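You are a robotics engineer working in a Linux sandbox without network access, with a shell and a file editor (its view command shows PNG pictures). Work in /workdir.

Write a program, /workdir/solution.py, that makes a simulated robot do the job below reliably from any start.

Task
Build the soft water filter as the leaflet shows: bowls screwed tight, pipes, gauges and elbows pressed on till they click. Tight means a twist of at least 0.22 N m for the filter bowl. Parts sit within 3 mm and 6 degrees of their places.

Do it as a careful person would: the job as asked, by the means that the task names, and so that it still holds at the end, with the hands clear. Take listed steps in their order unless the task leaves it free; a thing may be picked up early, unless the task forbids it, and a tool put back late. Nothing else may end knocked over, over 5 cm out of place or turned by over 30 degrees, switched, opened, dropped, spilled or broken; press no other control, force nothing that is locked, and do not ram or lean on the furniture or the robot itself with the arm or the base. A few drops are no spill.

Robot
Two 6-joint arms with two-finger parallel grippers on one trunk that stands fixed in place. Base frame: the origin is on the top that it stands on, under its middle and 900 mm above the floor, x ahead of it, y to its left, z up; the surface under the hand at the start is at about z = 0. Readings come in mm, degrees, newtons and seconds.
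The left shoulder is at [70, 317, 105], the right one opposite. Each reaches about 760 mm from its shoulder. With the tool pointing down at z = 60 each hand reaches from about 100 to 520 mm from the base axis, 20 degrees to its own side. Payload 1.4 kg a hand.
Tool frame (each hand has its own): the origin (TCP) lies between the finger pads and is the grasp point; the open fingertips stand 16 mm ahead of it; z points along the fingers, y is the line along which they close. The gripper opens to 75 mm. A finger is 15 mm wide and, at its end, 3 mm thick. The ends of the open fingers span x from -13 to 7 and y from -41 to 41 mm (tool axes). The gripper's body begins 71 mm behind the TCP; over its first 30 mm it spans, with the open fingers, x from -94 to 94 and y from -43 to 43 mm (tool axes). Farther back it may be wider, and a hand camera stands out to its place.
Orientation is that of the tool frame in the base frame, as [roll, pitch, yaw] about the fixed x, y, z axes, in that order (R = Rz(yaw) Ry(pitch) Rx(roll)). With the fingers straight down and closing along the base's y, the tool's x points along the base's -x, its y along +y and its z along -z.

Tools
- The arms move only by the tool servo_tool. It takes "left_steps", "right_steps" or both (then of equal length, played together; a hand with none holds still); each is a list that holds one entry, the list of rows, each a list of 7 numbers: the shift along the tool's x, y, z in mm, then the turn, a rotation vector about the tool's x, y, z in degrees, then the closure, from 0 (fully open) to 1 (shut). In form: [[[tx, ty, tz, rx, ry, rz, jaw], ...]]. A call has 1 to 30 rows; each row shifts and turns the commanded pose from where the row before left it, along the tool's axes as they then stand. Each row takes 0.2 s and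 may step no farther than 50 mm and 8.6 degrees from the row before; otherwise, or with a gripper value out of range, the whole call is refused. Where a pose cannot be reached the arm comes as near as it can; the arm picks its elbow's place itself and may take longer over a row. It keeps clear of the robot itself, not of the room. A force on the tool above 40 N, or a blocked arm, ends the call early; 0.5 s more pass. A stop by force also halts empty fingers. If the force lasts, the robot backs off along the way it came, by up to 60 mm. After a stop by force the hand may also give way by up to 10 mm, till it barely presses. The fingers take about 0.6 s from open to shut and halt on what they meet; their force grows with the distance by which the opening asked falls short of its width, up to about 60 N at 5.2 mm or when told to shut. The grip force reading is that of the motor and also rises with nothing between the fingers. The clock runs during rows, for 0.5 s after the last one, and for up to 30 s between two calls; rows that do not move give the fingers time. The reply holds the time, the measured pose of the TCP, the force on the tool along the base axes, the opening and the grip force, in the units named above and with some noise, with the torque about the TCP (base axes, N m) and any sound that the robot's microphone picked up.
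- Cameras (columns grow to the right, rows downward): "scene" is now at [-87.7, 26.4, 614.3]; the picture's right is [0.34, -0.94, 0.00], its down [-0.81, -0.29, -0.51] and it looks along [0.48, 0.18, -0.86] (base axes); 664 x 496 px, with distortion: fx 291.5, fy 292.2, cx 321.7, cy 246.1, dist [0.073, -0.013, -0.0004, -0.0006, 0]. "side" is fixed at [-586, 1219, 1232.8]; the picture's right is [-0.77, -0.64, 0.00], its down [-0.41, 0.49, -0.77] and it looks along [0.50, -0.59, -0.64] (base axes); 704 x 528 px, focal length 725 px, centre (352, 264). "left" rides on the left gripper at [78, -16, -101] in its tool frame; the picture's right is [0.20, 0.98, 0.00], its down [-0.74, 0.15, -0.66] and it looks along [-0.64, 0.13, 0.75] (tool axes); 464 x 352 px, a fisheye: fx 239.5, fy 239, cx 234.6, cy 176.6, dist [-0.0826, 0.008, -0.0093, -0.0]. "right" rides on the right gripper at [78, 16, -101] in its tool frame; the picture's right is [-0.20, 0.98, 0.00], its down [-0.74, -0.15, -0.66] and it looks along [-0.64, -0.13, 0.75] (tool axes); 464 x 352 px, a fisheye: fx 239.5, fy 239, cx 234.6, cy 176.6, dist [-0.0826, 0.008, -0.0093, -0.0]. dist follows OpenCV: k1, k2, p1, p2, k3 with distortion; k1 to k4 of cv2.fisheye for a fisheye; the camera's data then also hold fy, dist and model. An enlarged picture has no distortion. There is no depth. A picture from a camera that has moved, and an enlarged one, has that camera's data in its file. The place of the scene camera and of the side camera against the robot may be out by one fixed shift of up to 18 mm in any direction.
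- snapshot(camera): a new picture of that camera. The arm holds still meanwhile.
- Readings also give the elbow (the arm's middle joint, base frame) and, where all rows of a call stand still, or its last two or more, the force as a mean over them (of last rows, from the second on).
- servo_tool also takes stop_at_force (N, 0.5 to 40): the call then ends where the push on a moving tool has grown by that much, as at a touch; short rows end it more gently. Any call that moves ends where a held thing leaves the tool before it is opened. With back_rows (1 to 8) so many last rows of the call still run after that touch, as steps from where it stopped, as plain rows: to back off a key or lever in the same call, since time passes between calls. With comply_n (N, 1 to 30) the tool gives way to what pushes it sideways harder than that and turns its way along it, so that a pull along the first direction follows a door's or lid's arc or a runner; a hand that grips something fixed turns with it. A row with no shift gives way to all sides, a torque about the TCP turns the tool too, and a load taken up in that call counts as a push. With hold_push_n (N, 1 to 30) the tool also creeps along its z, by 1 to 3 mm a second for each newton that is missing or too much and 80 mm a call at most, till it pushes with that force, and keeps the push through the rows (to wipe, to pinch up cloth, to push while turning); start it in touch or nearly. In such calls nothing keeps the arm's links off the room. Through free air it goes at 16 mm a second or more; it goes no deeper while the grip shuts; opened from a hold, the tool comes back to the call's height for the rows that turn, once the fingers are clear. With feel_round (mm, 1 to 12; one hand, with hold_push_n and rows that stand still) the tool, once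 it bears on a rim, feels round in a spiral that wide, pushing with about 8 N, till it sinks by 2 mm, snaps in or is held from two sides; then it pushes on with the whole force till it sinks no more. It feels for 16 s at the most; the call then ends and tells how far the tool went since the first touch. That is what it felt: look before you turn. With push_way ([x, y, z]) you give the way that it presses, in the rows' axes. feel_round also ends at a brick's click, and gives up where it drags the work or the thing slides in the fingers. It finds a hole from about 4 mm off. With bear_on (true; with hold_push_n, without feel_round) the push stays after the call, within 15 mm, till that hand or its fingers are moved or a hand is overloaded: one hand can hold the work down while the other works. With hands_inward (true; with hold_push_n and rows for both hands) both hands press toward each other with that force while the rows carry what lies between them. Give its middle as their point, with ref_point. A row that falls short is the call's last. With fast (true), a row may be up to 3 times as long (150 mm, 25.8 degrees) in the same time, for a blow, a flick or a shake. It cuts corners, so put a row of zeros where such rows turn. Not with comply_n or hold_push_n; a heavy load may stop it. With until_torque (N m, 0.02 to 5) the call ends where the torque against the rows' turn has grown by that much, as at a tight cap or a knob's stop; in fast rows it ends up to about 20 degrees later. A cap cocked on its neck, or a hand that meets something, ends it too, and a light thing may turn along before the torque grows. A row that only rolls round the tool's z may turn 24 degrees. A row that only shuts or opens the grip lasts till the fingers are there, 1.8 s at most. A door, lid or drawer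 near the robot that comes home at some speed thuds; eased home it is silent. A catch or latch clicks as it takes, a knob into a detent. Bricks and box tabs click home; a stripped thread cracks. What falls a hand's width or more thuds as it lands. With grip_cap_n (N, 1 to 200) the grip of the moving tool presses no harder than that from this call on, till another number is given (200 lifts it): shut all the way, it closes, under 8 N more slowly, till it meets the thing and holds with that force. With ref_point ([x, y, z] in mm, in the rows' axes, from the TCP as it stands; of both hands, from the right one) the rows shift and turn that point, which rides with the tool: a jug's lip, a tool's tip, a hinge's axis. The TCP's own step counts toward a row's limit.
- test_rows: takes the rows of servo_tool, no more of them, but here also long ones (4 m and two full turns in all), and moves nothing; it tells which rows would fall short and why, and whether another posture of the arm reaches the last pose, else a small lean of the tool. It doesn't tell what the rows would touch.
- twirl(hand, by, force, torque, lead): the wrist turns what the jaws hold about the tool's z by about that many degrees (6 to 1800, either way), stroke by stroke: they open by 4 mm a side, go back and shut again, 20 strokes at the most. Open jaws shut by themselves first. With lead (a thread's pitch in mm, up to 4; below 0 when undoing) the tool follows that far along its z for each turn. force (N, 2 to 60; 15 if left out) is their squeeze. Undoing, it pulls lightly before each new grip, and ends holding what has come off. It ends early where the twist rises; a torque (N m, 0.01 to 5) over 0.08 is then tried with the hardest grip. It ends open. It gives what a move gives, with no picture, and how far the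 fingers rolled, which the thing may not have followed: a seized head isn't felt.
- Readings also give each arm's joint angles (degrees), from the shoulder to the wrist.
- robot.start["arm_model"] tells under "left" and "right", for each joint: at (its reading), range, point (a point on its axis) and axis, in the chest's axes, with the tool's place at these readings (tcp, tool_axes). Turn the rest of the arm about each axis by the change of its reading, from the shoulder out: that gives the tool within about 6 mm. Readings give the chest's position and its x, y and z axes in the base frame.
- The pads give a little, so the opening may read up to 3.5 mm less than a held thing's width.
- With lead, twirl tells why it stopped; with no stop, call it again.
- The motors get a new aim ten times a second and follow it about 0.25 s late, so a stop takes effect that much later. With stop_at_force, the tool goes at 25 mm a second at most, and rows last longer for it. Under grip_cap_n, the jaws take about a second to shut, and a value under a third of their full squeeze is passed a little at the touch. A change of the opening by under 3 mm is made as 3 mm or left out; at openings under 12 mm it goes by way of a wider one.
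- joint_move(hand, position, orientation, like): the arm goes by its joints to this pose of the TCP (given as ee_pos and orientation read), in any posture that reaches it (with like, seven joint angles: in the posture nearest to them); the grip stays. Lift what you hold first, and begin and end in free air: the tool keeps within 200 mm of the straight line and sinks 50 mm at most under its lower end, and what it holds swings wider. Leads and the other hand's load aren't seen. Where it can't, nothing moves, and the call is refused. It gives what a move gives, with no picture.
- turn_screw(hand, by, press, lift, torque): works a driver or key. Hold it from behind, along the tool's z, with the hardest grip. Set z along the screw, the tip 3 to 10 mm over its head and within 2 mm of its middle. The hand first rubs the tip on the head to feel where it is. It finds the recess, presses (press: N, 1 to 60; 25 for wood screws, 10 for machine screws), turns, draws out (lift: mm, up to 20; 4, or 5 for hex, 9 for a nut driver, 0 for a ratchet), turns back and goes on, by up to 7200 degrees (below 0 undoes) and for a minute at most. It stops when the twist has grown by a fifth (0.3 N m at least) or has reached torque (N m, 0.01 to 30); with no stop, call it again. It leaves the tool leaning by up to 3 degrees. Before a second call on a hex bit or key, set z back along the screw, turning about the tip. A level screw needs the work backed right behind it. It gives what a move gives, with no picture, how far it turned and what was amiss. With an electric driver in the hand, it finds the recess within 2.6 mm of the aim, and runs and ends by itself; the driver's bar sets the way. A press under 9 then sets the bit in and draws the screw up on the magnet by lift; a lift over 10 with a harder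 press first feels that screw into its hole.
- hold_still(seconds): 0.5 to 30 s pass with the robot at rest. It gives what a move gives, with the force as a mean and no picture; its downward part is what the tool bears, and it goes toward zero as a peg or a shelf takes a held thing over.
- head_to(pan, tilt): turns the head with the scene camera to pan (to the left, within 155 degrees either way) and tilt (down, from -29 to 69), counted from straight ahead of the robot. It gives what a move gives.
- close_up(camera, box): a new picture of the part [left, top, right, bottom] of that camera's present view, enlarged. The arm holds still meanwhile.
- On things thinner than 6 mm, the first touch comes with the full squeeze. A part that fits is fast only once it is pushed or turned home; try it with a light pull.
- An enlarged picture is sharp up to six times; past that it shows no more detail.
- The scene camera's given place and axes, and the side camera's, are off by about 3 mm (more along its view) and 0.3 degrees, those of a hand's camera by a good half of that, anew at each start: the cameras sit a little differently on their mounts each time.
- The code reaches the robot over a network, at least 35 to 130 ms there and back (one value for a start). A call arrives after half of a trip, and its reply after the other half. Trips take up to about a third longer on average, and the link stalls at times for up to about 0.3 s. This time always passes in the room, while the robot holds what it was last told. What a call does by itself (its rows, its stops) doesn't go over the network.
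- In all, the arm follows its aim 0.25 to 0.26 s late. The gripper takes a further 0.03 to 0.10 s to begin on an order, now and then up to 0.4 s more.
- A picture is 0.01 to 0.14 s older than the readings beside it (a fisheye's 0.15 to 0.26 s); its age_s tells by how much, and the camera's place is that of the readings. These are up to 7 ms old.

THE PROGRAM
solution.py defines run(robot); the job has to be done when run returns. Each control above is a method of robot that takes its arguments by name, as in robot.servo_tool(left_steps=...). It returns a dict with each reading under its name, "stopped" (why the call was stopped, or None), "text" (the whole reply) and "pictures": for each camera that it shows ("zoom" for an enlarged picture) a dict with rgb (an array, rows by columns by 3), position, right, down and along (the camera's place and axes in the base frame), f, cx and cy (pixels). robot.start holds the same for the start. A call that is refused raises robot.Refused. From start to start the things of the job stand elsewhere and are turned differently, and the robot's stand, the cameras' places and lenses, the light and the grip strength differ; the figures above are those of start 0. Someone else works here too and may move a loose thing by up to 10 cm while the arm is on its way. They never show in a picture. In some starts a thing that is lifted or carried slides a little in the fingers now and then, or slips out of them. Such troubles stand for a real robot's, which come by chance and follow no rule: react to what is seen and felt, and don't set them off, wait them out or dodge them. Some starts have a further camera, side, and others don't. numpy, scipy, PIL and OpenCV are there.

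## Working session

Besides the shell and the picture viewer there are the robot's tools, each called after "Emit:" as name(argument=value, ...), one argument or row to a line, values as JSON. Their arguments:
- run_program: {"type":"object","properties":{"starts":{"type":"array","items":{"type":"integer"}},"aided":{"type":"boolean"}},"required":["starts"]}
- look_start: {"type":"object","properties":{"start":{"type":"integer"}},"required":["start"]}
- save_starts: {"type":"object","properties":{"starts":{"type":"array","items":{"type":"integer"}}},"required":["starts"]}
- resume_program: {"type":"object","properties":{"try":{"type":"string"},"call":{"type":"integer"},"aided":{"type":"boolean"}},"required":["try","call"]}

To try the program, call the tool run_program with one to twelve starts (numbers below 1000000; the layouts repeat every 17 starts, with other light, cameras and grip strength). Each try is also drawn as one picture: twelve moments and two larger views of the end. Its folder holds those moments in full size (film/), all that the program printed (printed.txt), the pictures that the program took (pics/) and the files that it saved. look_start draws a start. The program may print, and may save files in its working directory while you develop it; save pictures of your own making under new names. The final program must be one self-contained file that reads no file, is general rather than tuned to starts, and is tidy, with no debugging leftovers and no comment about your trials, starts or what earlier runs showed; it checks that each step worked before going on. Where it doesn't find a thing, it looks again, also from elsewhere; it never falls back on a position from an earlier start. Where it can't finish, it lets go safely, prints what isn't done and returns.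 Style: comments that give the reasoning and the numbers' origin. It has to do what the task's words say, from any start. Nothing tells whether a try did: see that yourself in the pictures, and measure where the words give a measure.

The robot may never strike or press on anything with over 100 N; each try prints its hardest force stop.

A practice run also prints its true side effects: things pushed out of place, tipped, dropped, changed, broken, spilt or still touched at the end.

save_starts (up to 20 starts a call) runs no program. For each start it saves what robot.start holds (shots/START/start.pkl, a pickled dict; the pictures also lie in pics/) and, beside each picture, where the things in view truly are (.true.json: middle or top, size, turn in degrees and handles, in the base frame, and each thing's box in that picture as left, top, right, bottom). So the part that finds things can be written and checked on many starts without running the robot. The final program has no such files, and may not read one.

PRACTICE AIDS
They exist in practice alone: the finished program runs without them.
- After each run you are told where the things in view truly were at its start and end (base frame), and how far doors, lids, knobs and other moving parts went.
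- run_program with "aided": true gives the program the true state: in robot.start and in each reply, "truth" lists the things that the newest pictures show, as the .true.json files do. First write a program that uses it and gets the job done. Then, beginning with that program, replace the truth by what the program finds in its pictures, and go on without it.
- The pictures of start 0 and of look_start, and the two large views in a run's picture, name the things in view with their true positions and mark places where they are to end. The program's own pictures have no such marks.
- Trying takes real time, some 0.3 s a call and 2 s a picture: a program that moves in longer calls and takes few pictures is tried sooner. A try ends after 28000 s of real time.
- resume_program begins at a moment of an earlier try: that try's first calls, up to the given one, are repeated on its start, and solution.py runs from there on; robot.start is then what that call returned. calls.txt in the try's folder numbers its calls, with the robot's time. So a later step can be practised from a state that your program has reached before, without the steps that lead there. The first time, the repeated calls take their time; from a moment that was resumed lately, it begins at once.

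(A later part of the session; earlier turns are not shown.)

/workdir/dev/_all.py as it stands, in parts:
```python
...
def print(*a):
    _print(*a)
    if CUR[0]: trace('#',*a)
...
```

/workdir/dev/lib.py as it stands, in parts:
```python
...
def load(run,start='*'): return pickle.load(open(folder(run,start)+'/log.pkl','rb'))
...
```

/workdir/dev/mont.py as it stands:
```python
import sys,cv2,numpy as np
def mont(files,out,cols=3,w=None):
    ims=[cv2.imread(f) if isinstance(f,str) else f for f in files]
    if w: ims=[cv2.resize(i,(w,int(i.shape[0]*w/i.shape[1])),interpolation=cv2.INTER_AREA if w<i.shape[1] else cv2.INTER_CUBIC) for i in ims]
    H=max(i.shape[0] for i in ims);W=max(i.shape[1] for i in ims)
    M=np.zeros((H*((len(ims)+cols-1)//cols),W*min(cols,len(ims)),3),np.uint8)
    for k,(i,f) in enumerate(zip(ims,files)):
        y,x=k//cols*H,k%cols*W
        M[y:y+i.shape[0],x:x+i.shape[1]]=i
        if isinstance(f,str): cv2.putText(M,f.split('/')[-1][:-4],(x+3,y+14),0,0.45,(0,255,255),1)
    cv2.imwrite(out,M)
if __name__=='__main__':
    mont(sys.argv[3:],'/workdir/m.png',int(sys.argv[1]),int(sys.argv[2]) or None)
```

```bash
cd /workdir && sed -n 255,297p dev/src/b_shapes.py; sed -n 1,32p dev/src/d_arm.py; cat dev/src/c_vision.py
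```

```text
    """The outline of the open fingers as their own camera sees them, in tool axes."""

    def __init__(self):
        back, rows = np.arange(1.5, 24, 1.5), []  # distances from the tip
        for mirror in np.array([(1, 1, 1), (1, -1, 1)]):
            inner = np.c_[-3 - 1.05 * back + 0.009 * back ** 2, 37.5 + 0 * back, 16 - back]
            outer = np.c_[7.5 + 0 * back, 39.87 + 0.18 * back, 16 - back]
            tip = np.array([(7, y, 15.7) for y in (38.2, 38.5, 38.8, 39.1)])
            rows += [edges(inner * mirror, (1, 0, 1), (-1, 0, 1), "black"),
                     edges(outer * mirror, mirror * (0, -0.18, 1), mirror * Y_AXIS, "black"),
                     edges(tip * mirror, Y_AXIS, UP, "black")]
        self.rows = np.vstack(rows)

    def outline(self, _eye):
        return self.rows


# A finger's cross-sections: (z, x of its back, x of its front, its thickness), in tool axes.
FINGER = [(16, -3, 7, 3), (-4, -23, 8, 7), (-24, -42, 9, 14), (-44, -70, 10, 23), (-62, -94, 11, 28)]
FINGER_SOLIDS = [Solid([(x, y, z) for z, back, front, thickness in pair
                        for x in (back, front) for y in (0, thickness)])
                 for pair in zip(FINGER, FINGER[1:])]
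# The palm, the wrist's barrel, and the camera on its stalk, which stands to either side.
BODY_SOLIDS = [box((-94, 12), (-45, 45), (-100, -60)), box((-78, -10), (-34, 34), (-240, -100)),
               box((-10, 70), (-24, 24), (-135, -105)), box((62, 96), (-32, 32), (-126, -88))]
# The camera's line of sight to the grasp point, ending short of what is held.
SIGHT = Solid([(78, y, -101) for y in (-16, 16)] + [(x, y, -20) for x in (12, 40) for y in (-22, 22)])


def finger_frames(tool, opening):
    return [tool @ pose((0, side * opening / 2, 0), np.diag([1., side, 1])) for side in (1, -1)]


def hand_solids(tool, opening):
    """The gripper as (pose, solids) pairs."""
    return [(frame, FINGER_SOLIDS) for frame in finger_frames(tool, opening)] + [(tool, BODY_SOLIDS)]


def finger_solids(tool, opening):
    """What the hand's own camera sees of the gripper."""
    return hand_solids(tool, opening)[:2] + [(tool, BODY_SOLIDS[:1])]


# ---------------------------------------------------------------------------
# The arms
# ---------------------------------------------------------------------------

class Trouble(Exception):
    """A step did not go as meant; the caller may look again and repeat it."""


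def hand_pose(place, yaw, pitch):
    """Fingers down, leaning by pitch toward the heading yaw; the camera is on the near side."""
    return pose(place, turn(yaw * UP) @ turn(-pitch * Y_AXIS) @ np.diag([-1., 1, -1]))


class Arm:
    """One arm: its kinematics, how its readings err, and its motion.

    The readings are up to 6 degrees off, so a Kalman filter learns from the hand camera's views
    of the block: six joint offsets, the sag of three joints, the place of the base, and a rest
    that only holds near the posture in which it was seen.
    """

    JOINTS = [0, 1, 3, 4, 5, 6]  # the third of the seven readings is a placeholder
    OFFSETS, SAG, BASE, REST = slice(0, 6), slice(6, 9), slice(9, 15), slice(15, 24)
    PRIOR = np.array([1.5, 1.5, 1.5, 2.5, 2.5, 2.5, 0.15, 0.2, 1, 12, 12, 12, 0.4, 0.4, 0.1,
                      0.1, 0.1, 0.1, 0.15, 0.15, 0.15, 0.4, 0.4, 0.4])
    # From pressing on the block: N m per degree, and the degrees that friction holds a joint back.
    STIFFNESS = np.array([1.4, 1.4, 1.4, 0.175, 0.175, 0.175])
    FRICTION = np.array([0.18, 0.46, 0.5, 0.33, 0.3, 0.27])
    FULL_OPENING = 75.0

    def __init__(self, robot, side):
        self.robot, self.side = robot, side
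# ---------------------------------------------------------------------------
# Vision: fitting a shape's outline to pictures
# ---------------------------------------------------------------------------

# Colours once the block is balanced to grey: the middle and half the range of log(R/G),
# the same of log(B/G), and the least and the most brightness (0 to 255).
COLOURS = {
    "red": (1.0, 0.3, -0.3, 0.2, 25, 255),
    "orange": (0.53, 0.15, -0.76, 0.28, 45, 255),
    "brass": (0.38, 0.2, -0.6, 0.35, 20, 255),
    "green": (-0.7, 0.35, -0.64, 0.25, 25, 255),
    "blue": (-0.52, 0.35, 0.57, 0.2, 35, 255),
    "navy": (-0.33, 0.22, 0.33, 0.15, 12, 110),
    "glass": (0, 0.2, 0, 0.25, 30, 190),
    "white": (0.02, 0.07, -0.03, 0.09, 110, 255),
    "grey": (0, 0.05, 0.02, 0.07, 40, 160),
    "black": (0.02, 0.12, -0.01, 0.12, 0, 45),
    "board": (0.2, 0.13, -0.22, 0.17, 15, 170),
    "steel": (0.12, 0.2, -0.15, 0.25, 35, 255),
}


def likeness(rgb, colour):
    """How well pixels match a colour, from 0 to 1."""
    red, red_range, blue, blue_range, least, most = COLOURS[colour]
    logs = np.log(np.maximum(rgb, 0) + 8)  # the 8 calms the noise of dark pixels
    level = np.log(np.maximum(rgb, 0).mean(-1) + 8)
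    dim = np.maximum(np.log(least + 8) - level, level - np.log(most + 8)).clip(min=0)
    off = (((logs[..., 0] - logs[..., 1] - red) / red_range) ** 2
           + ((logs[..., 2] - logs[..., 1] - blue) / blue_range) ** 2 + (dim / 0.15) ** 2)
    return 1 / (1 + (off / 2) ** 2)


def sample(image, pixels):
    """Reads an image at a two-dimensional array of pixel positions."""
    pixels = pixels.astype(np.float32)
    return cv2.remap(image, pixels[..., 0], pixels[..., 1], cv2.INTER_LINEAR,
                     borderMode=cv2.BORDER_REPLICATE)


def camera_pose(picture):
    """The camera's pose as the robot reports it (its axes come rounded)."""
    left, _, right = np.linalg.svd(np.array([picture[k] for k in ("right", "down", "along")]).T)
    return pose(picture["position"], left @ right)


class View:
    """A picture together with the best estimate of its camera's pose."""

    def __init__(self, picture, frame, balance=1.0):
        self.picture, self.frame = picture, frame
        self.image = cv2.GaussianBlur((picture["rgb"] * balance).astype(np.float32), (0, 0), 0.8)
        self.size = np.array(self.image.shape[1::-1])

    def project(self, points):
        data = self.picture
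        x, y, z = np.moveaxis(apply(inverse(self.frame), points), -1, 0)
        if data.get("model") == "fisheye":
            radius = np.hypot(x, y) + 1e-9
            angle = np.arctan2(radius, z).clip(max=1.35)  # the polynomial folds back further out
            scale = angle * np.polyval([*data["dist"][::-1], 1], angle ** 2) / radius
            x, y = x * scale, y * scale
        else:
            x, y = x / np.maximum(z, 1), y / np.maximum(z, 1)
            if "dist" in data:
                k1, k2, p1, p2, k3 = data["dist"]
                square = np.minimum(x * x + y * y, 3)
                scale = 1 + square * (k1 + square * (k2 + square * k3))
                x, y = (x * scale + 2 * p1 * x * y + p2 * (square + 2 * x * x),
                        y * scale + 2 * p2 * x * y + p1 * (square + 2 * y * y))
        pixels = np.stack([data["f"] * x + data["cx"], data.get("fy", data["f"]) * y + data["cy"]], -1)
        return pixels - 0.5  # the camera's data count from the first pixel's corner

    def shows(self, points, border=4):
        pixels = self.project(points)
        ahead = unit(points - self.frame[:3, 3]) @ self.frame[:3, 2]
        # The fisheye's image circle ends 60 degrees off its axis.
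        return ((pixels > border) & (pixels < self.size - border)).all(-1) & (ahead > 0.52)


def hidden(eye, points, bodies, margin=1.5):
    """Which points lie behind any of the (pose, solids) pairs."""
    result = np.zeros(len(points), bool)
    for frame, solids in bodies:
        back = np.linalg.inv(frame)
        local_eye, local = apply(back, eye), apply(back, points)
        for solid in solids:
            result |= solid.hides(local_eye, local, margin)
    return result


class Outline:
    """A shape's visible edge samples in one view, and how they move with its pose."""

    def __init__(self, view, frame, rows):
        rows = rows[view.shows(apply(frame, rows[:, :3]))]
        self.view, self.rows, self.colours = view, rows, rows[:, 9].astype(int)
        points = apply(frame, rows[:, :3])
        self.pixels = view.project(points)
        slope = np.stack([view.project(points + 0.1 * axis) - self.pixels for axis in np.eye(3)], -1) * 10
        along = np.einsum("nij,nj->ni", slope, rows[:, 3:6] @ frame[:3, :3].T)
        outward = np.einsum("nij,nj->ni", slope, rows[:, 6:9] @ frame[:3, :3].T)
        normals = unit(along[:, ::-1] * (-1, 1))
        self.normals = normals * np.sign((normals * outward).sum(1, keepdims=True))
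        self.scale = np.linalg.norm(slope, axis=(1, 2)) / np.sqrt(2)  # pixels per mm
        self.motion = np.concatenate([slope, np.cross((points - frame[:3, 3])[:, None], slope) * RAD], -1)

    def match(self, rgb):
        """The likeness of readings (one row a sample) to each sample's own colour."""
        result = np.zeros(rgb.shape[:-1])
        for number in np.unique(self.colours):
            chosen = self.colours == number
            result[chosen] = likeness(rgb[chosen], list(COLOURS)[number])
        return result

    def rough_step(self, covariance):
        """The step within the covariance that best lays the outline over edges of its colours.

        Each sample scores a grid of shifts once; thousands of poses then cost one look-up each.
        """
        view, half = self.view, 16
        drift = np.sqrt(np.einsum("nij,jk,nik->n", self.motion, covariance, self.motion) / 2)
        cell = max(1.0, 3 * np.median(drift) / half)
        image = cv2.GaussianBlur(view.image, (0, 0), 0.6 * cell)
        grid = np.stack(np.meshgrid(*[np.arange(-half, half + 1)] * 2, indexing="ij"), -1).reshape(-1, 2)
        keep = slice(None, None, len(self.pixels) // 250 + 1)
        part = self.subset(keep)
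        places = part.pixels[:, None] + cell * grid
        across = max(2, 1.5 * cell) * part.normals[:, None]
        inner, outer = sample(image, places - across), sample(image, places + across)
        contrast = np.linalg.norm(inner - outer, axis=-1)
        inside, outside = part.match(inner), part.match(outer)
        scores = contrast / (contrast + 25) * (0.3 + 0.7 * inside) + 0.5 * (inside - outside)
        root, random = np.linalg.cholesky(covariance), np.random.default_rng(0)
        motion = part.motion @ root / cell
        tries, rows = random.normal(0, 1.3, (3000, 6)), np.arange(len(scores))
        for width in (0.5, 0.3, 0.2, 0.1, 0.05):
            cells = np.rint(np.tensordot(tries, motion, (1, 2))).astype(int).clip(-half, half) + half
            merit = scores[rows, cells[..., 0] * (2 * half + 1) + cells[..., 1]].mean(1)
            best = tries[np.argsort(0.004 * (tries ** 2).sum(1) - merit)[:15]]
            tries = np.vstack([best, np.repeat(best, 60, 0) + random.normal(0, width, (900, 6))])
        return root @ best[0]

    def subset(self, chosen):
        part = object.__new__(Outline)
        part.__dict__ = {name: value if name == "view" else value[chosen]
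                         for name, value in self.__dict__.items()}
        return part

    def nearest_edges(self, reach):
        """For each sample the best edge within reach (mm): offset (pixels), weight, colour match."""
        reach = np.maximum(reach * self.scale, 1.6)[:, None]
        half = 2 * int(reach.max() + 4)
        offsets = np.arange(-half, half + 1) / 2
        rgb = sample(self.view.image, self.pixels[:, None] + offsets[:, None] * self.normals[:, None])
        contrast = np.linalg.norm(np.roll(rgb, 2, 1) - np.roll(rgb, -2, 1), axis=-1)
        inside = np.roll(self.match(rgb), 5, 1)
        before, after = np.roll(contrast, 1, 1), np.roll(contrast, -1, 1)
        peak = (contrast >= before) & (contrast > after) & (np.abs(offsets) <= reach)
        # A contrast of 6 levels over two pixels is the least that stands out from the grain.
        merit = peak * (contrast > 6) * contrast / (contrast + 20) * (0.3 + 0.7 * inside)
        best = (np.arange(len(rgb)), (merit * np.exp(-(offsets / reach) ** 2)).argmax(1))
        bend = np.minimum(before - 2 * contrast + after, -1e-6)[best]
        offset = offsets[best[1]] + 0.5 * np.clip((before - after)[best] / (2 * bend), -0.5, 0.5)
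        return offset, np.minimum(1, 2 * merit[best]), inside[:, half]


class Fit:
    """A shape's pose in pictures taken from one place, given a guess and its covariance.

    frame, covariance: the result. information: what the pictures alone tell.
    support: the share of the visible outline that lies on edges; colour: that has its colour;
    seen: the share of the outline that is visible at all.
    """

    def __init__(self, views, shape, guess, covariance, bodies=(), rough=True):
        self.views, self.shape, self.bodies = views, shape, bodies
        self.frame, self.covariance, self.information = guess, covariance, np.zeros((6, 6))
        self.support = self.colour = self.seen = self.quality = self.count = 0
        outlines = self.outlines()
        if not outlines:
            return
        if rough:
            self.frame = nudged(guess, outlines[0].rough_step(covariance))
        for reach in (3, 2, 1.2, 0.8, 0.6):
            outlines = self.outlines()
            if not outlines:
                return
            offset, weight, colour = np.hstack([line.nearest_edges(reach) for line in outlines])
            motion = np.vstack([np.einsum("ni,nij->nj", line.normals, line.motion) for line in outlines])
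            scale = np.concatenate([line.scale for line in outlines])
            # An edge is placed to 0.3 pixels, the model to 0.1 mm. Neighbours err alike, so all
            # the samples together count as no more than 40. Blur can also swell the whole outline,
            # which would pass for nearness: that swelling is a seventh unknown.
            noise = np.hypot(0.3, 0.1 * scale)
            motion = np.c_[motion, 0.5 * noise]
            prior = np.eye(7)
            prior[:6, :6] = np.linalg.inv(covariance)
            trust = weight * min(1, 40 / len(weight)) / noise ** 2
            strayed, step = np.r_[difference(self.frame, guess), 0], np.zeros(7)
            for width in np.array([0.6, 0.4, 0.25, 0.25]) * reach:
                share = trust / (1 + ((offset - motion @ step) / np.maximum(width * scale, noise)) ** 2) ** 2
                normal = motion.T * share @ motion + prior
                step = np.linalg.solve(normal, motion.T * share @ offset - prior @ strayed)
            self.frame = nudged(self.frame, step[:6])
        self.covariance = np.linalg.inv(normal)[:6, :6]
        self.information = np.linalg.inv(self.covariance) - prior[:6, :6]
        on_edge = (weight > 0.15) & (np.abs(offset - motion @ step) < np.maximum(0.9, 0.35 * scale))
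        self.support, self.colour, self.count = on_edge.mean(), colour.mean(), on_edge.sum()
        self.quality = self.support * (0.3 + 0.7 * self.colour) * min(1, self.seen / 0.5)

    def outlines(self):
        eye = self.views[0].frame[:3, 3]
        rows = self.shape.outline(apply(inverse(self.frame), eye))
        visible = rows[~hidden(eye, apply(self.frame, rows[:, :3]), self.bodies)]
        outlines = [Outline(view, self.frame, visible) for view in self.views]
        self.seen = max(len(line.rows) for line in outlines) / len(rows)
        return [line for line in outlines if len(line.rows) >= 12]


class Ground:
    """A view laid onto level planes, so that a shape's colour can be sought everywhere at once."""

    def __init__(self, view, low, high, cell=2.0):
        self.view, self.cell, self.pixels, self.layers = view, cell, {}, {}
        self.grid = np.stack(np.meshgrid(np.arange(low[0], high[0], cell), np.arange(low[1], high[1], cell),
                                         [0], indexing="ij"), -1)[:, :, 0]
        self.image = cv2.GaussianBlur(view.image, (0, 0), 0.8)
        self.matches = {}

    def layer(self, height, colour):
        """The likeness to a colour of what is seen in line with each cell."""
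        height = 3 * round(height / 3)
        if height not in self.pixels:
            points = self.grid + height * UP
            self.pixels[height] = self.view.project(points).astype(np.float32), self.view.shows(points, 1)
        if colour not in self.matches:
            self.matches[colour] = likeness(self.image, colour).astype(np.float32)
        if (height, colour) not in self.layers:
            pixels, shown = self.pixels[height]
            self.layers[height, colour] = sample(self.matches[colour], pixels) * shown
        return self.layers[height, colour]

    def spots(self, shape, rests, size):
        """Poses at which the shape's core has its colour and the surroundings don't, best first.

        rests: its possible poses at x = y = 0. size: the width of the surroundings.
        """
        best, which = np.zeros(self.grid.shape[:2], np.float32), np.zeros(self.grid.shape[:2], int)
        for number, rest in enumerate(rests):
            score = sum(np.roll(self.layer(z, shape.colour), (-round(x / self.cell), -round(y / self.cell)), (0, 1))
                        for x, y, z in apply(rest, shape.core)) / len(shape.core)
            score = cv2.blur(score, (3, 3)) - 0.8 * cv2.blur(score, (int(size / self.cell),) * 2)
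            which[score > best] = number
            best = np.maximum(best, score)
        apart = np.ones((int(size / self.cell / 4) * 2 + 1,) * 2)
        cells = np.argwhere((best == cv2.dilate(best, apart)) & (best > 0.22))
        cells = sorted(map(tuple, cells), key=lambda cell: -best[cell])
        return [pose(self.grid[cell]) @ rests[which[cell]] for cell in cells]


SHAPES = {
    "ring": make_ring(),
    "sediment cartridge": make_cartridge("white"),
    "carbon cartridge": make_cartridge("black"),
    "resin cartridge": make_cartridge("orange"),
    "bowl": make_bowl(),
    "link pipe": make_link(),
    "gauge": make_gauge(),
    "inlet elbow": make_elbow("blue"),
    "outlet elbow": make_elbow("green"),
}
BLOCK, FINGERTIPS = BlockShape(), Fingertips()
```

```bash
cd /workdir && cat dev/src/e_bench.py dev/src/f_plan.py; cat dev/wrap.py dev/b.sh dev/tr.sh dev/lg.py dev/e8.py
```

```text
# ---------------------------------------------------------------------------
# The bench: what is where
# ---------------------------------------------------------------------------

class Seat:
    """A part's place on the block; `entry` is the height at which its mouth meets its guide."""

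    def __init__(self, name, kind, place, entry, spin=0):
        self.name, self.kind, self.entry = name, kind, entry
        self.local = pose(place, turn(spin * UP))
        # Push fits take 6 to 30 N; rings, cartridges and bowls only have to be set down.
        self.force = 0 if kind in ("ring", "bowl") or kind.endswith("cartridge") else 32
        self.part = self.plan = None
        self.fast = False  # whether the part has clicked home or is screwed tight
        self.done, self.twists = False, []


THREAD = 7.7  # a bowl that is set on its neck stands this far over its seat


def leaflet():
    """The seats in the leaflet's order. Tall parts go on from the far end, past no neighbours."""
    stages = list(zip(("sediment", "carbon", "resin"), BLOCK.NECKS))
    nipples, stud = BLOCK.NIPPLES, BLOCK.NIPPLE_HEIGHT
    bowl_entry = SHAPES["resin cartridge"].height
    return ([Seat(f"{name} sealing ring", "ring", neck, 7) for name, neck in stages]
            + [Seat(f"{name} cartridge", f"{name} cartridge", neck, BLOCK.SPIGOT_HEIGHT)
               for name, neck in stages[::-1]]
            + [Seat(f"{name} bowl", "bowl", neck + 5 * UP, bowl_entry - 5) for name, neck in stages[::-1]]
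            + [Seat("first link pipe", "link pipe", (nipples[2] + nipples[3]) / 2, stud),
               Seat("second link pipe", "link pipe", (nipples[4] + nipples[5]) / 2, stud),
               Seat("inlet gauge", "gauge", nipples[1], stud),
               Seat("outlet gauge", "gauge", nipples[6], stud),
               Seat("inlet elbow", "inlet elbow", nipples[0], stud),
               Seat("outlet elbow", "outlet elbow", nipples[7], stud, spin=180)])


class Part:
    """A part as it was last seen. One that stands on the board is known to be upright."""

    def __init__(self, kind, frame):
        self.kind, self.shape, self.frame, self.upright = kind, SHAPES[kind], frame, True

    @property
    def top(self):
        return apply(self.frame, self.shape.corners)[:, 2].max()

    @property
    def middle(self):
        return apply(self.frame, self.shape.middle)


class Bench:
    """The block, the parts found so far and the two arms. Its frame is the scene camera's, made level."""

    def __init__(self, robot):
        self.robot, self.seats, self.parts, self.racks = robot, leaflet(), [], []
        self.arms = [Arm(robot, side) for side in ("left", "right")]
        self.block = self.scene = self.area = None
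        self.scene_error, self.scene_balance = np.eye(4), np.ones(3)

    @property
    def board(self):
        return self.block[2, 3] - BLOCK.THICKNESS

    def place_of(self, seat):
        return self.block @ seat.local

    def loose(self, kind=None):
        """The parts that are neither held nor on their seats."""
        busy = [seat.part for seat in self.seats] + [arm.part for arm in self.arms]
        return [part for part in self.parts if part not in busy and kind in (None, part.kind)]

    def missing(self, kind):
        return sum(seat.kind == kind for seat in self.seats) - sum(part.kind == kind for part in self.parts)

    def forget(self, part):
        self.parts.remove(part)
        for seat in self.seats:
            if seat.part is part:
                seat.part, seat.fast, seat.done = None, False, False

    def mark_area(self):
        """The outline of the space that the kit and the arms' feet take up, as half-planes."""
        points = [apply(self.block, BLOCK.slab.points)] + [arm.base + 150 * circle(8) for arm in self.arms]
        points += [apply(part.frame, part.shape.corners) for part in self.parts]
        self.area = ConvexHull(np.vstack(points)[:, :2]).equations

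    def bodies(self, without=None):
        """All that may hide a thing, as (pose, solids) pairs."""
        result = [] if without is BLOCK else [(self.block, BLOCK.solids)]
        for arm in self.arms:
            result += finger_solids(arm.tool, arm.width)
            if arm.part:
                arm.part.frame = arm.tool @ arm.held
        return result + [(part.frame, part.shape.solids) for part in self.parts
                         if part is not without and part.shape.opaque]

    # ----- the scene camera

    def scene_view(self, points=None, border=0.0):
        picture = take_picture(self.robot, "scene", self.scene, points, border)
        view = View(picture, self.scene_error @ camera_pose(picture), self.scene_balance)
        if points is None:
            self.scene = view
        return view

    def find_block(self):
        """Seeks the block all over the scene picture. Gives its pose, or None."""
        view = self.scene_view()
        # Its top lies about 40 mm over the surface that the robot stands on.
        rests = [pose(40 * UP, turn(angle * UP)) for angle in range(-90, 90, 6)]
        spots = Ground(view, (50, -650), (750, 800), cell=5).spots(BLOCK, rests, 300)[:6]
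        fits = [Fit([view], BLOCK, spun(spot, flip), spread(10, 8, 0.3, 3))
                for spot in spots for flip in (0, 180)]
        best = max(fits, key=lambda fit: fit.support * fit.seen, default=None)
        if best is None or best.support < 0.65:
            return None
        near = self.scene_view(apply(best.frame, BLOCK.slab.points), 15)
        fit = Fit([near], BLOCK, best.frame, spread(3, 4, 0.3, 1))
        self.scene_balance = self.scene_balance * white_balance(near, fit.frame, [])
        return fit.frame if fit.support > 0.6 else None

    def anchor(self, seen):
        """Fixes the bench's frame: the block is level, whatever tilt the scene camera gave it."""
        self.block = pose(seen[:3, 3], turn(heading(seen[:3, 0]) * UP))
        self.scene_error = self.block @ inverse(seen)

    # ----- the hand cameras

    def sight_block(self, arm, view=None):
        """Corrects the arm by a picture of the block. Gives the fit."""
        view = view or arm.views([arm.picture()])[0]
        doubt = arm.doubt(self.block[:3, 3]) + spread(0.5, 0.5, 0.1, 0.2)
        fit = Fit([view], BLOCK, self.block, doubt, self.bodies(BLOCK))
        fit.good = fit.support > 0.6 and fit.count > 40
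        trace("  block", arm.side, lever(arm.tool[:3, 3] - self.block[:3, 3]) @ difference(fit.frame, self.block), fit)
        if fit.good:
            arm.learn(fit, self.block)
        return fit

    def close_view(self, arm, part, border=8.0):
        return arm.views([arm.picture(apply(part.frame, part.shape.corners), border)])[0]

    # ----- finding parts

    def rests(self, kind):
        """The ways in which a part may rest, with its middle over the origin."""
        shape = SHAPES[kind]
        spins = range(0, shape.period or 1, 20)
        heights = (0, RACK_HEIGHT) if kind == "ring" else (0,)
        return [spun(pose((self.board + height) * UP, self.block[:3, :3]), spin)
                for height in heights for spin in spins]

    def detect(self, views, kinds=SHAPES):
        """Adds the missing parts of these kinds that the views show, the clearest first."""
        low, high = self.block[:2, 3] - (240, 620), self.block[:2, 3] + (260, 620)
        found = []
        for view in views:
            ground, bodies = Ground(view, low, high), self.bodies()
            for kind in filter(self.missing, kinds):
                shape = SHAPES[kind]
                spots = [spot for spot in ground.spots(shape, self.rests(kind), 3 * shape.radius)
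                         if not self.taken(Part(kind, spot)) and self.grounded(Part(kind, spot), view)]
                for spot in spots[:self.missing(kind) + 2]:
                    fit = Fit([view], shape, spot, spread(3, 3 if kind == "ring" else 1, 0.7, 10), bodies)
                    found.append((fit.quality * min(1, fit.seen / 0.8) ** 0.5, Part(kind, fit.frame)))
                    trace("  try", kind, fit.frame[:3, 3], fit, level=2)
        for quality, part in sorted(found, key=lambda item: -item[0]):
            if quality > 0.5 and self.missing(part.kind) and not self.taken(part):
                self.parts.append(part)
                trace("  found", part.kind, part.frame[:3, 3], round(quality, 2))

    def grounded(self, part, view):
        """Whether the board shows round a supposed part, as it doesn't round a picture on the leaflet."""
        points = (part.shape.radius + 6) * circle(24) + (*part.middle[:2], self.board)
        points = points[view.shows(points)]
        return len(points) > 6 and likeness(sample(view.image, view.project(points)[None]), "board").mean() > 0.3

    def taken(self, part):
        """Whether a supposed part would overlap the block or a known part."""
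        core = apply(part.frame, part.shape.core)
        for frame, solids in [(self.block, [BLOCK.slab])] + [(p.frame, p.shape.solids) for p in self.parts]:
            local = apply(inverse(frame), np.vstack([core, core.mean(0)]))
            if min(solid.distance(local).min() for solid in solids) < -1:
                return True
        return False

    def scan_scene(self, kinds=SHAPES):
        """Looks over the bench in three overlapping close-ups."""
        known = list(self.parts)
        self.detect([self.scene_view(self.block[:3, 3] + box((-150, 170), (y - 200, y + 200), (-30, 30)).points)
                     for y in (330, 0, -330)], kinds)
        for part in self.parts:
            if part.kind == "ring" and part not in known:
                self.find_rack(part)

    def find_rack(self, ring):
        """Tells from a close-up whether a ring lies on a rack, and which way the pale bars run."""
        view = self.scene_view(apply(ring.frame, ring.shape.corners), 12)
        seen = Fit([view], ring.shape, ring.frame, spread(3, 3, 0.5, 0.01), self.bodies(ring)).frame[:3, 3]
        tops = seen + np.einsum("r,aj->arj", (-31.5, -20.5, 20.5, 31.5), circle(120)[:60])
        pale = np.log(sample(view.image, view.project(tops)).min(-1) + 8)
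        # A bar is 8 mm wide: 15 to 21 degrees to either side of it the dark board shows.
        stands_out = sum(np.roll(pale.mean(1), k) - np.roll(pale.mean(1), 6 * np.sign(k) + k) for k in (-1, 1)) / 2
        height = RACK_HEIGHT if stands_out.max() > 0.15 else 0
        ray = seen - view.frame[:3, 3]
        ring.frame = pose(seen + ray * (self.board + height - seen[2]) / ray[2])
        trace("  rack", seen, ring.frame[:3, 3], 3 * stands_out.argmax(), stands_out.max(), np.sort(stands_out)[-12])
        if height:
            self.racks.append(spun(raised(ring.frame, -height), 3 * stands_out.argmax()))


def white_balance(view, block, bodies):
    """The gains that make the block's top a neutral grey."""
    points = apply(block, BLOCK.core)
    points = points[view.shows(points) & ~hidden(view.frame[:3, 3], points, bodies)]
    if len(points) < 6:
        return np.ones(3)
    white = np.median(sample(view.image, view.project(points)[None])[0], axis=0)
    return white.mean() / white


# ---------------------------------------------------------------------------
# Planning: which hand takes a part, how, and by which way
# ---------------------------------------------------------------------------

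class Grip:
    """One way to hold a part. frame: the tool's pose in the part's frame."""

    def __init__(self, tip, reach, yaw, pitch, width, offset=0.0, cost=0.0):
        """tip: how high over the part's mouth the fingers end; offset: along the part's y.

        The part's axis passes through the middle of the pads at `reach` over the fingers' end.
        """
        # Leaning makes the front corner, at x = 7 and z = 16, the lowest point of a finger.
        sine, cosine = abs(np.sin(pitch * RAD)), np.cos(pitch * RAD)
        behind = min(5.5, 1.3 * reach / (sine + cosine))
        pad = 7 - behind, 0, 16 - (reach - behind * sine) / cosine
        self.frame = hand_pose(offset * Y_AXIS + (tip + reach) * UP, yaw, pitch) @ inverse(pose(pad))
        self.mouth = inverse(self.frame)[:3, 3]  # in the tool's frame
        self.pitch, self.width, self.force, self.sink = pitch, width, 200, 0.0
        self.over = np.eye(4)  # the part's pose in its seat's frame when it is let go
        # At 12 degrees of lean a downward push runs through the soft wrist's axis.
        self.cost = cost + ((pitch - 12) / 25) ** 2

    def fits(self, width):
        """Whether the fingers hold the part; the pads give by up to 3.5 mm."""
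        return max(1.0, self.width - 6) < width < self.width + 2.5


def ring_grip(side, pitch, tip):
    """The ring squashes at a touch, so it is pinched by its wall.

    The inner finger then cannot pass the neck's rim. Instead the ring is tipped till its far
    side hooks behind the neck, and falls the rest of the way.
    """
    wall = side * 26.75
    grip = Grip(tip, 2.5 - tip, 0, pitch, 5, wall, cost=4 * (tip > 0))
    grip.force, grip.sink = 15, 1.5 * (tip > 0)
    grip.over = pose((0, wall, BLOCK.NECK_HEIGHT + 2 - tip), turn(side * 11 * X_AXIS)) @ pose(-wall * Y_AXIS)
    return grip


# Nearly upright, so that the hand can go far round the bowl.
SCREW_GRIP = Grip(70, 8, 0, 6, 56.5)


def grips(kind):
    pitches = (0, 8, 15, 22, 30, 38, 45)
    if kind == "ring":
        # On its rack the fingers can pass the ring; on the board they cannot.
        return [ring_grip(side, pitch, tip) for side in (1, -1) for pitch in pitches for tip in (-2.5, 0.3)]
    if kind == "bowl":
        return [Grip(68, 8, 0, pitch, 56.5) for pitch in pitches]
    if kind == "gauge":
        return [Grip(20, 7, 0, pitch, 34) for pitch in pitches]
    if kind == "link pipe":
        return [Grip(11, 8, 0, pitch, 50) for pitch in pitches]
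    if kind.endswith("elbow"):  # across the body, or from the body to the spout's end
        return [Grip(13, 8, yaw, pitch, *size) for pitch in pitches
                for yaw, size in ((90, (18,)), (270, (18,)), (0, (33, 7.5, 0.5)), (180, (33, 7.5, 0.5)))]
    return [Grip(48, 8, 0, pitch, 37) for pitch in pitches]


class Option:
    """A pose of a hand, with its joint readings and its cost."""

    def __init__(self, tool, joints, cost):
        self.tool, self.joints, self.cost = tool, joints, cost


class Plan:
    def __init__(self, arm, part, grip, pick, place):
        self.arm, self.part, self.grip, self.pick, self.place = arm, part, grip, pick, place
        self.cost = grip.cost + pick.cost + place.cost
        if part.kind == "gauge":  # carried without a turn, its dial still reads from the front
            self.cost += 3 * (abs(difference(place.tool, pick.tool)[5]) > 5)


class Space:
    """What one arm has to keep clear of, as things stand."""

    FAR = 30.0  # gaps beyond this all count the same

    def __init__(self, bench, arm, without=None):
        self.bench, self.arm = bench, arm
        clouds = [apply(bench.block, BLOCK.skin)] + [apply(rack, RACK) for rack in bench.racks]
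        clouds += [apply(part.frame, part.shape.skin) for part in bench.parts if part not in (without, arm.part)]
        for other in bench.arms:
            if other is not arm and other.parked:
                clouds += [apply(frame, solid.points) for frame, solids in hand_solids(other.tool, other.opening)
                           for solid in solids]
        self.cloud, self.into_block = np.vstack(clouds), inverse(bench.block)

    def gap(self, bodies):
        """The least distance from any of the (pose, solids) pairs to the things on the bench."""
        gap = self.FAR
        for frame, solids in bodies:
            local = (self.cloud - frame[:3, 3]) @ frame[:3, :3]
            for solid in solids:
                corners = apply(frame, solid.points)
                gap = min(gap, corners[:, 2].min() - self.bench.board,
                          BLOCK.slab.distance(apply(self.into_block, corners)).min())
                near = ((local > solid.points.min(0) - gap) & (local < solid.points.max(0) + gap)).all(1)
                if near.any():
                    gap = min(gap, solid.distance(local[near]).min())
        return gap

    def gap_at(self, joints):
        """The gap of the hand and of what it holds."""
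        arm, tool = self.arm, self.arm.tool_at(joints)
        bodies = hand_solids(tool, max(arm.opening, arm.width))
        return self.gap(bodies + [(tool @ arm.held, arm.part.shape.solids)] if arm.part else bodies)

    def overhang(self, tool):
        """How far the hand sticks out past the kit, where other things may stand unmeasured."""
        corners = apply(tool, np.vstack([BODY_SOLIDS[0].points, BODY_SOLIDS[3].points]))
        return max(0, (corners[:, :2] @ self.bench.area[:, :2].T + self.bench.area[:, 2]).max())

    def option(self, tool, openings, lift, force=0.0, point=None):
        """Rates a pose of the hand that is reached from `lift` mm above; None if it is ruled out."""
        arm = self.arm
        outward = tool[:3, 3] - arm.base
        # The wrist rolls 118 degrees either way, and the arm is 760 mm long.
        if np.linalg.norm(outward[:2]) > 680 or unit(outward[:2]) @ (tool[1, 1], -tool[0, 1]) < -0.6:
            return None
        gap = self.gap(hand_solids(tool, openings[0]) + hand_solids(tool, openings[1])[:2])
        joints = arm.solve(tool) if gap > 0 else None
        above = None if joints is None else arm.solve(raised(tool, lift), joints)
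        if above is None:
            return None
        room = min(arm.room(joints), arm.room(above))
        if force:
            room = min(room, arm.room(joints + arm.stretch(joints, force, point)) + 1)
        if room < 2:
            return None
        cost = (max(0, 1 - gap / 12) * 2) ** 2 + (max(0, 1 - room / 12) * 1.5) ** 2
        cost += (self.overhang(tool) / 50) ** 2 + (joints[5] / 110) ** 2 + 2 * (self.gap([(tool, [SIGHT])]) < 0)
        cost += (max(0, 50 - above[2]) / 15) ** 2  # a nearly straight arm creeps and steers badly
        return Option(tool, joints, cost)

    def options(self, frame, period, relative, *needs):
        """The usable poses of the hand relative to a part, turned in any way that looks the same."""
        options = [self.option(spun(frame, spin) @ relative, *needs) for spin in range(0, 360, period or 15)]
        return list(filter(None, options))

    def leg(self, start, end):
        """A way between two postures: the wrist turns evenly while the tool goes straight."""
        arm = self.arm
        first, last = arm.chain(start)[0][:3, 3], arm.chain(end)[0][:3, 3]
        count = int(max(np.linalg.norm(last - first) / 15, np.abs(end - start).max() / 6)) + 1
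        path = []
        for share in np.arange(1, count + 1) / count:
            joints = start + share * (end - start)
            for _ in range(3):
                tool, pivots, axes = arm.chain(joints)
                slope = arm.jacobian(tool[:3, 3], pivots, axes)[:3, :3]
                miss = first + share * (last - first) - tool[:3, 3]
                joints[:3] += np.linalg.solve(slope.T @ slope + 0.05 * np.eye(3), slope.T @ miss)
            path.append(joints.clip(arm.limits[:, 0] + 0.5, arm.limits[:, 1] - 0.5))
        return path

    def route(self, end):
        """Up, across and down to a posture, no higher than it takes to pass everything by 15 mm."""
        arm = self.arm
        ends = [(joints, arm.tool_at(joints)) for joints in (arm.joints, end)]
        needed = min(15, self.gap_at(arm.joints) - 1, self.gap_at(end) - 1)
        best, best_gap = None, -np.inf
        for top in max(tool[2, 3] for _, tool in ends) + np.arange(0, 200, 15):
            first, second = [arm.nearest(raised(tool, top - tool[2, 3]), joints, 0.2, 1.5) for joints, tool in ends]
            across = self.leg(first, second)
            path = self.leg(arm.joints, first) + across + self.leg(second, end)
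            gap = min(map(self.gap_at, across)) - 15
            if gap >= 0 or gap > best_gap:
                gap = min(gap, min(map(self.gap_at, path)) - needed)
            if gap > best_gap:
                best, best_gap = path, gap
            if gap >= 0:
                break
        trace("  route top", top, "gap", best_gap, "needed", needed, level=1 if best_gap < 0 else 2)
        return best



# ---- dev wrapper
import pickle, time, traceback
np.set_printoptions(precision=1,suppress=True,linewidth=220)
Fit.__str__=lambda f:'s%.2f c%.2f v%.2f q%.2f n%d'%(f.support,f.colour,f.seen,f.quality,f.count)
TR=[]; CUR=[None]; LEVEL=[1]
def trace(*a,level=1):
    R=CUR[0]; s=' '.join('%.1f'%x if isinstance(x,(float,np.floating)) and abs(x)>=1 else '%.2f'%x if isinstance(x,(float,np.floating)) else str(x) for x in a)
    if R is None:
        if level<=LEVEL[0]: print(s)
        return
    TR.append(('%4d '%(len(R.log)-1))+('~' if level>1 else ' ')+s)
    for x in a:
        if isinstance(x,Fit): R.fits.append((len(R.log)-1,s,[(R.index.get(id(v.picture)),v.frame) for v in x.views],next((k for k,v in SHAPES.items() if v is x.shape),'block' if x.shape is BLOCK else 'tips'),x.frame,x.guess,x.prior,[(fr,next((k for k,v in ALLSOL().items() if v is so),'palm')) for fr,so in x.bodies]))
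def ALLSOL(): return {**{k:v.solids for k,v in SHAPES.items()},'block':BLOCK.solids,'finger':FINGER_SOLIDS}
_init=Fit.__init__
def _finit(s,views,shape,guess,covariance,*a,**k): s.guess,s.prior=guess,covariance; _init(s,views,shape,guess,covariance,*a,**k)
Fit.__init__=_finit
class Logger:
    def __init__(s,robot): s._r=robot; s.start=robot.start; s.Refused=robot.Refused; s.log=[('start',{},robot.start,{})]; s.fits=[]; s.index={}; CUR[0]=s
    def __getattr__(s,name):
        def f(**k):
            r=getattr(s._r,name)(**k); s.log.append((name,k,r,{}))
            for c,p in r.get('pictures',{}).items(): s.index[id(p)]=(len(s.log)-1,c)
            extra=[l for l in r['text'].split('\n') if not l.startswith(('left_','right_','chest','head pan','clock','left joints','right joints')) and 'times; it has' not in l and l!='taken']
            if extra or r.get('stopped'): trace('   !',name,r.get('stopped'),extra)
            return r
        return f
    def note(s,**k): s.log[-1][3].update(k)
    def save(s):
        for e in s.log:
            for p in e[2].get('pictures',{}).values():
                if 'rgb' in p: p['png']=cv2.imencode('.jpg',p.pop('rgb'),[cv2.IMWRITE_JPEG_QUALITY,97,cv2.IMWRITE_JPEG_SAMPLING_FACTOR,cv2.IMWRITE_JPEG_SAMPLING_FACTOR_444])[1]
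        pickle.dump(s.log,open('log.pkl','wb')); pickle.dump(s.fits,open('fits.pkl','wb')); open('trace.txt','w').write('\n'.join(TR)+'\n')
_print=print
def print(*a):
    _print(*a)
    if CUR[0]: trace('#',*a)
_run=globals().get('run')
def run(robot):
    R=Logger(robot); t=time.process_time()
    try: (globals().get('main') or _run)(R)
    except Exception: traceback.print_exc(); trace(traceback.format_exc())
    _print('cpu %.0f'%(time.process_time()-t)); R.save()
import io
def _named(): return {**{'s_'+k:v for k,v in SHAPES.items()},'BLOCK':BLOCK}
def checkpoint(B,tag,*extra):
    R=CUR[0]; ids={id(v):k for k,v in _named().items()}; ids[id(R)]='robot'; ids[id(R.start)]='start'
    ids.update({id(v):'c_'+k for k,v in globals().items() if isinstance(v,type) and v.__module__==__name__})
    class P(pickle.Pickler):
        def persistent_id(s,o): return ids.get(id(o)) or ('img' if isinstance(o,np.ndarray) and o.size>100000 and o.ndim==3 else None)
    n=len(R.log)-1+getattr(R,'_first',0) if '_first' in R.__dict__ else len(R.log)-1
    P(open('ck_%s.pkl'%tag.replace(' ','_'),'wb')).dump((n,B,*extra)); trace('  checkpoint',tag,n)
def restore(R,run,tag):
    import glob
    class U(pickle.Unpickler):
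        def persistent_load(s,k): return R if k=='robot' else R.start if k=='start' else np.zeros((352,464,3),np.uint8) if k=='img' else globals()[k[2:]] if k[:2]=='c_' else _named()[k]
    o=U(open(glob.glob('/workdir/runs/%s/ck_%s.pkl'%(run,tag.replace(' ','_')))[0],'rb')).load(); R._first=o[0]; return o[1] if len(o)==2 else o[1:]
#!/bin/bash
cd /workdir/dev; cat src/*.py wrap.py $1 > ../solution.py; python3 -m py_compile ../solution.py
#!/bin/bash
# tr.sh RUN START [from] [to]
f=$(ls -d /workdir/runs/$(printf %03d $1)_start$2)/trace.txt
grep -v '^ *[0-9]* ~' $f | awk -v a=${3:-0} -v b=${4:-99999} '($1+0>=a && $1+0<=b) || $1+0==0' | cut -c1-200
# lg.py RUN START from to : per-call readings
from lib import *
L=load(int(sys.argv[1]),sys.argv[2])
for i in range(int(sys.argv[3]),min(len(L),int(sys.argv[4])+1)):
    n,k,r,_=L[i]
    if n!='servo_tool': print(i,n); continue
    s='left' if 'left_steps' in k else 'right'; rows=np.array(k[s+'_steps'][0])
    print(i,s[0],len(rows),rows[:,:6].sum(0),r[s+'_ee_pos'],np.array(r[s+'_joint angles'])[[0,1,3,4,5,6]],r[s+'_force'],r[s+'_width'])
Builder.ATTEMPTS=4
```

```bash
cd /workdir/dev && for s in 32 33 24; do echo "== $s"; grep -n "out of reach" ../runs/023_start$s/trace.txt | cut -c1-420 | head -6; done; echo; ./tr.sh 23 33 | grep -n "SEAT first" 
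```

```text
== 32
895:1144     ! servo_tool None ['left hand out of reach, approached as far as the arm can: row 1 (row 1: joint 6 at its end (1 is at the shoulder); short by 4.0 mm and 1.0 degrees)']
896:1144  # inlet elbow: the left arm was stopped: out of reach
902:1151     ! servo_tool None ['left hand out of reach, approached as far as the arm can: row 1 (row 1: joint 6 at its end (1 is at the shoulder); short by 5.0 mm and 1.0 degrees)']
903:1151  # inlet elbow: the left arm was stopped: out of reach
909:1157     ! servo_tool None ['left hand out of reach, approached as far as the arm can: row 1 (row 1: joint 6 at its end (1 is at the shoulder); short by 6.0 mm and 1.0 degrees)']
910:1157  # inlet elbow: the left arm was stopped: out of reach
== 33
661: 811     ! servo_tool None ["left hand out of reach, approached as far as the arm can: row 6 (row 6: the arm would meet the robot's body; short by 28.0 mm and 1.0 degrees)"]
662: 811  # first link pipe: the left arm was stopped: out of reach
694: 851     ! servo_tool None ["left hand out of reach, approached as far as the arm can: row 2 (row 2: the arm would meet the robot's body; short by 4.0 mm and 1.0 degrees)"]
695: 851  # first link pipe: the left arm was stopped: out of reach
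== 24
661: 824     ! servo_tool None ["left hand out of reach, approached as far as the arm can: row 7 (row 7: the arm would meet the robot's body; short by 27.0 mm and 1.0 degrees)"]
662: 824  # first link pipe: the left arm was stopped: out of reach

309: 800  SEAT first link pipe left [236.9 409.9  16.4] pitch 30 yaw -1.8 -1.8 cost 0.52 0.17 1.3
```

```bash
cd /workdir/dev && ./tr.sh 23 32 1120 1160 | cut -c1-170; python3 lg.py 23 32 1138 1146; python3 - <<'E'
from lib import *
L=load(23,'32'); m=L[0][2]['arm_model']['left']; print(m['range']); print(m['point']); print(m['axis']); print(m['at'])
E
```

```text
1121    block left [ 0.  -0.1 -0.  -0.1 -0.  -0. ] s1.00 c0.71 v0.19 q0.30 n84
1122    slid? inlet elbow [ 0.1  0.9  0.3  0.3 -0.4 -0.3] s0.67 c0.54 v0.75 q0.45 n69 0.73
1122    held inlet elbow [ 0.   0.5  0.1  0.2 -0.1 -0.2] [15.9 -0.1 22.7] s0.73 c0.54 v0.75 q0.50 n75
1122    offset [ 0.2  0.9 -0.1]
1124    block left [-0.2  0.5  0.1 -0.  -0.1  0.1] s1.00 c0.74 v0.20 q0.33 n89
1125    slid? inlet elbow [ 0.  -1.1 -0.6  0.4 -0.3 -0.2] s0.72 c0.60 v0.73 q0.52 n73 0.73
1125    held inlet elbow [-0.  -0.7 -0.4  0.2 -0.1  0. ] [15.6 -0.1 23.4] s0.73 c0.59 v0.74 q0.52 n74
1125    offset [ 0.2 -1.1 -0.1]
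1126    entered 13.6 16.2 [0.7, 2.2, 9.5]
1128    block left [-0.2  0.2  0.1 -0.  -0.   0.1] s1.00 c0.75 v0.20 q0.33 n89
1129    slid? inlet elbow [ 0.   0.1  0.1 -0.2  0.1 -0.2] s0.71 c0.62 v0.74 q0.52 n72 0.74
1129    held inlet elbow [ 0.  -0.  -0.  -0.2  0.2 -0.1] [15.6 -0.1 23.4] s0.74 c0.63 v0.73 q0.55 n75
1129    offset [-0.1 -1.3  0. ]
1135    block left [ 0.2 -0.2  0.1 -0.  -0.  -0.2] s0.99 c0.66 v0.20 q0.30 n88
1136    slid? inlet elbow [-0.  -0.9 -0.4  0.4 -0.2 -0.2] s0.69 c0.62 v0.73 q0.51 n70 0.69
1136    held inlet elbow [-0.  -0.5 -0.3  0.3 -0.  -0. ] [15.3 -0.1 24. ] s0.69 c0.62 v0.72 q0.51 n69
1136    offset [-0.7 -1.2 -0.5]
1142    block left [ 0.1 -0.1 -0.  -0.  -0.  -0. ] s1.00 c0.75 v0.20 q0.33 n88
1143    slid? inlet elbow [ -0.4   2.    4.  -24.7   3.3   6.5] s0.62 c0.62 v0.86 q0.45 n73 0.69
1143    held inlet elbow [ 0.1  0.  -0.   0.2 -0.1  0. ] [15.3 -0.  23.9] s0.69 c0.57 v0.72 q0.48 n69
1143    offset [ 0.1 -1.1 -0.2]
1144     ! servo_tool None ['left hand out of reach, approached as far as the arm can: row 1 (row 1: joint 6 at its end (1 is at the shoulder); short by 4.0 mm and 1.0 de
1144  # inlet elbow: the left arm was stopped: out of reach
1147    block left [ 0.1  0.1  0.2 -0.   0.  -0. ] s0.99 c0.78 v0.23 q0.38 n104
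1148    slid? inlet elbow [-0.1 -2.5 -1.4  0.7  0.2 -0.8] s0.77 c0.71 v0.71 q0.61 n75 0.77
1148    held inlet elbow [-0.2 -2.  -1.1  0.4  0.5 -0.6] [14.4 -0.1 26. ] s0.77 c0.70 v0.71 q0.60 n75
1148    offset [-0.5 -2.9 10.6]
1151     ! servo_tool None ['left hand out of reach, approached as far as the arm can: row 1 (row 1: joint 6 at its end (1 is at the shoulder); short by 5.0 mm and 1.0 de
1151  # inlet elbow: the left arm was stopped: out of reach
1154    block left [-0.1  0.6  0.2 -0.  -0.1  0.2] s0.99 c0.68 v0.22 q0.35 n103
1155    slid? inlet elbow [ 0.  -0.5 -0.2  0.3  0.   0.3] s0.78 c0.65 v0.71 q0.59 n76 0.79
1155    held inlet elbow [ 0.  -0.3 -0.1  0.2 -0.   0.1] [14.2 -0.  26.3] s0.79 c0.65 v0.71 q0.59 n77
1155    offset [ 0.1 -1.3 10.6]
1157     ! servo_tool None ['left hand out of reach, approached as far as the arm can: row 1 (row 1: joint 6 at its end (1 is at the shoulder); short by 6.0 mm and 1.0 de
1157  # inlet elbow: the left arm was stopped: out of reach
1160    block left [-0.1  0.5  0.2  0.  -0.1  0.1] s0.96 c0.76 v0.23 q0.37 n100
1138 l 3 [ 0.8 -0.4 -0.2  0.2  0.2  0.2] [279.8, 328.9, 81.6] [ -20.9    1.6  115.1   82.    59.2 -116.4] [-0.9, -0.9, -1.0] 16.2
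1139 l 3 [ 0.3  0.1 -0.3  0.  -0.   0.2] [279.9, 328.9, 81.5] [ -20.9    1.6  115.1   82.    59.2 -116.4] [-0.8, -0.5, -0.9] 16.2
1140 l 3 [-0.2 -0.2 -0.6 -0.1 -0.1  0.3] [280.2, 329.0, 81.8] [ -20.9    1.6  115.    82.    59.2 -116.4] [-0.3, -1.4, 0.5] 16.2
1141 l 3 [ 0.6 -1.9  1.4  0.3 -0.2 -0. ] [280.3, 328.8, 81.8] [ -20.9    1.6  115.1   82.    59.2 -116.4] [-0.8, 0.2, 0.0] 16.2
1142 snapshot
1143 close_up
1144 l 3 [ 0.1  3.9 -0.7 -0.2 -0.4  0.3] [280.3, 328.8, 81.7] [ -20.8    1.6  115.1   82.    59.2 -116.4] [-0.4, -0.2, 0.1] 16.2
1145 l 4 [-13.4  -0.8 -19.5  -0.5   0.2   0.3] [280.1, 328.5, 100.1] [ -20.8    1.   111.5   86.4   59.1 -116.4] [-1.3, 0.4, -1.3] 16.2
1146 l 4 [10.8 -1.5 12.9  1.1 -0.2 -0.7] [279.7, 328.8, 93.6] [ -20.8    1.3  112.6   85.    59.3 -116.4] [-0.1, -0.8, 0.6] 16.2
[[-148.0, 173.0], [-88.0, 118.0], [0.0, 0.0], [2.0, 175.0], [-88.0, 88.0], [2.0, 178.0], [-118.0, 118.0]]
[[60.0, 300.0, -40.9], [69.4, 317.6, 0.0], [69.4, 317.6, 0.0], [115.4, 403.6, 245.4], [234.2, 626.0, 252.1], [253.1, 661.5, 178.5], [234.6, 627.0, 142.8]]
[[0.0, 0.0, -1.0], [-0.882, 0.4713, 0.0], [0.0, 0.0, 0.0], [-0.882, 0.4713, 0.0], [-0.882, 0.4713, 0.0], [0.4713, 0.8819, 0.0101], [-0.0008, -0.011, 0.9999]]
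[-61.88, 21.66, 0.0, 80.59, 77.18, 90.26, -61.7]
```

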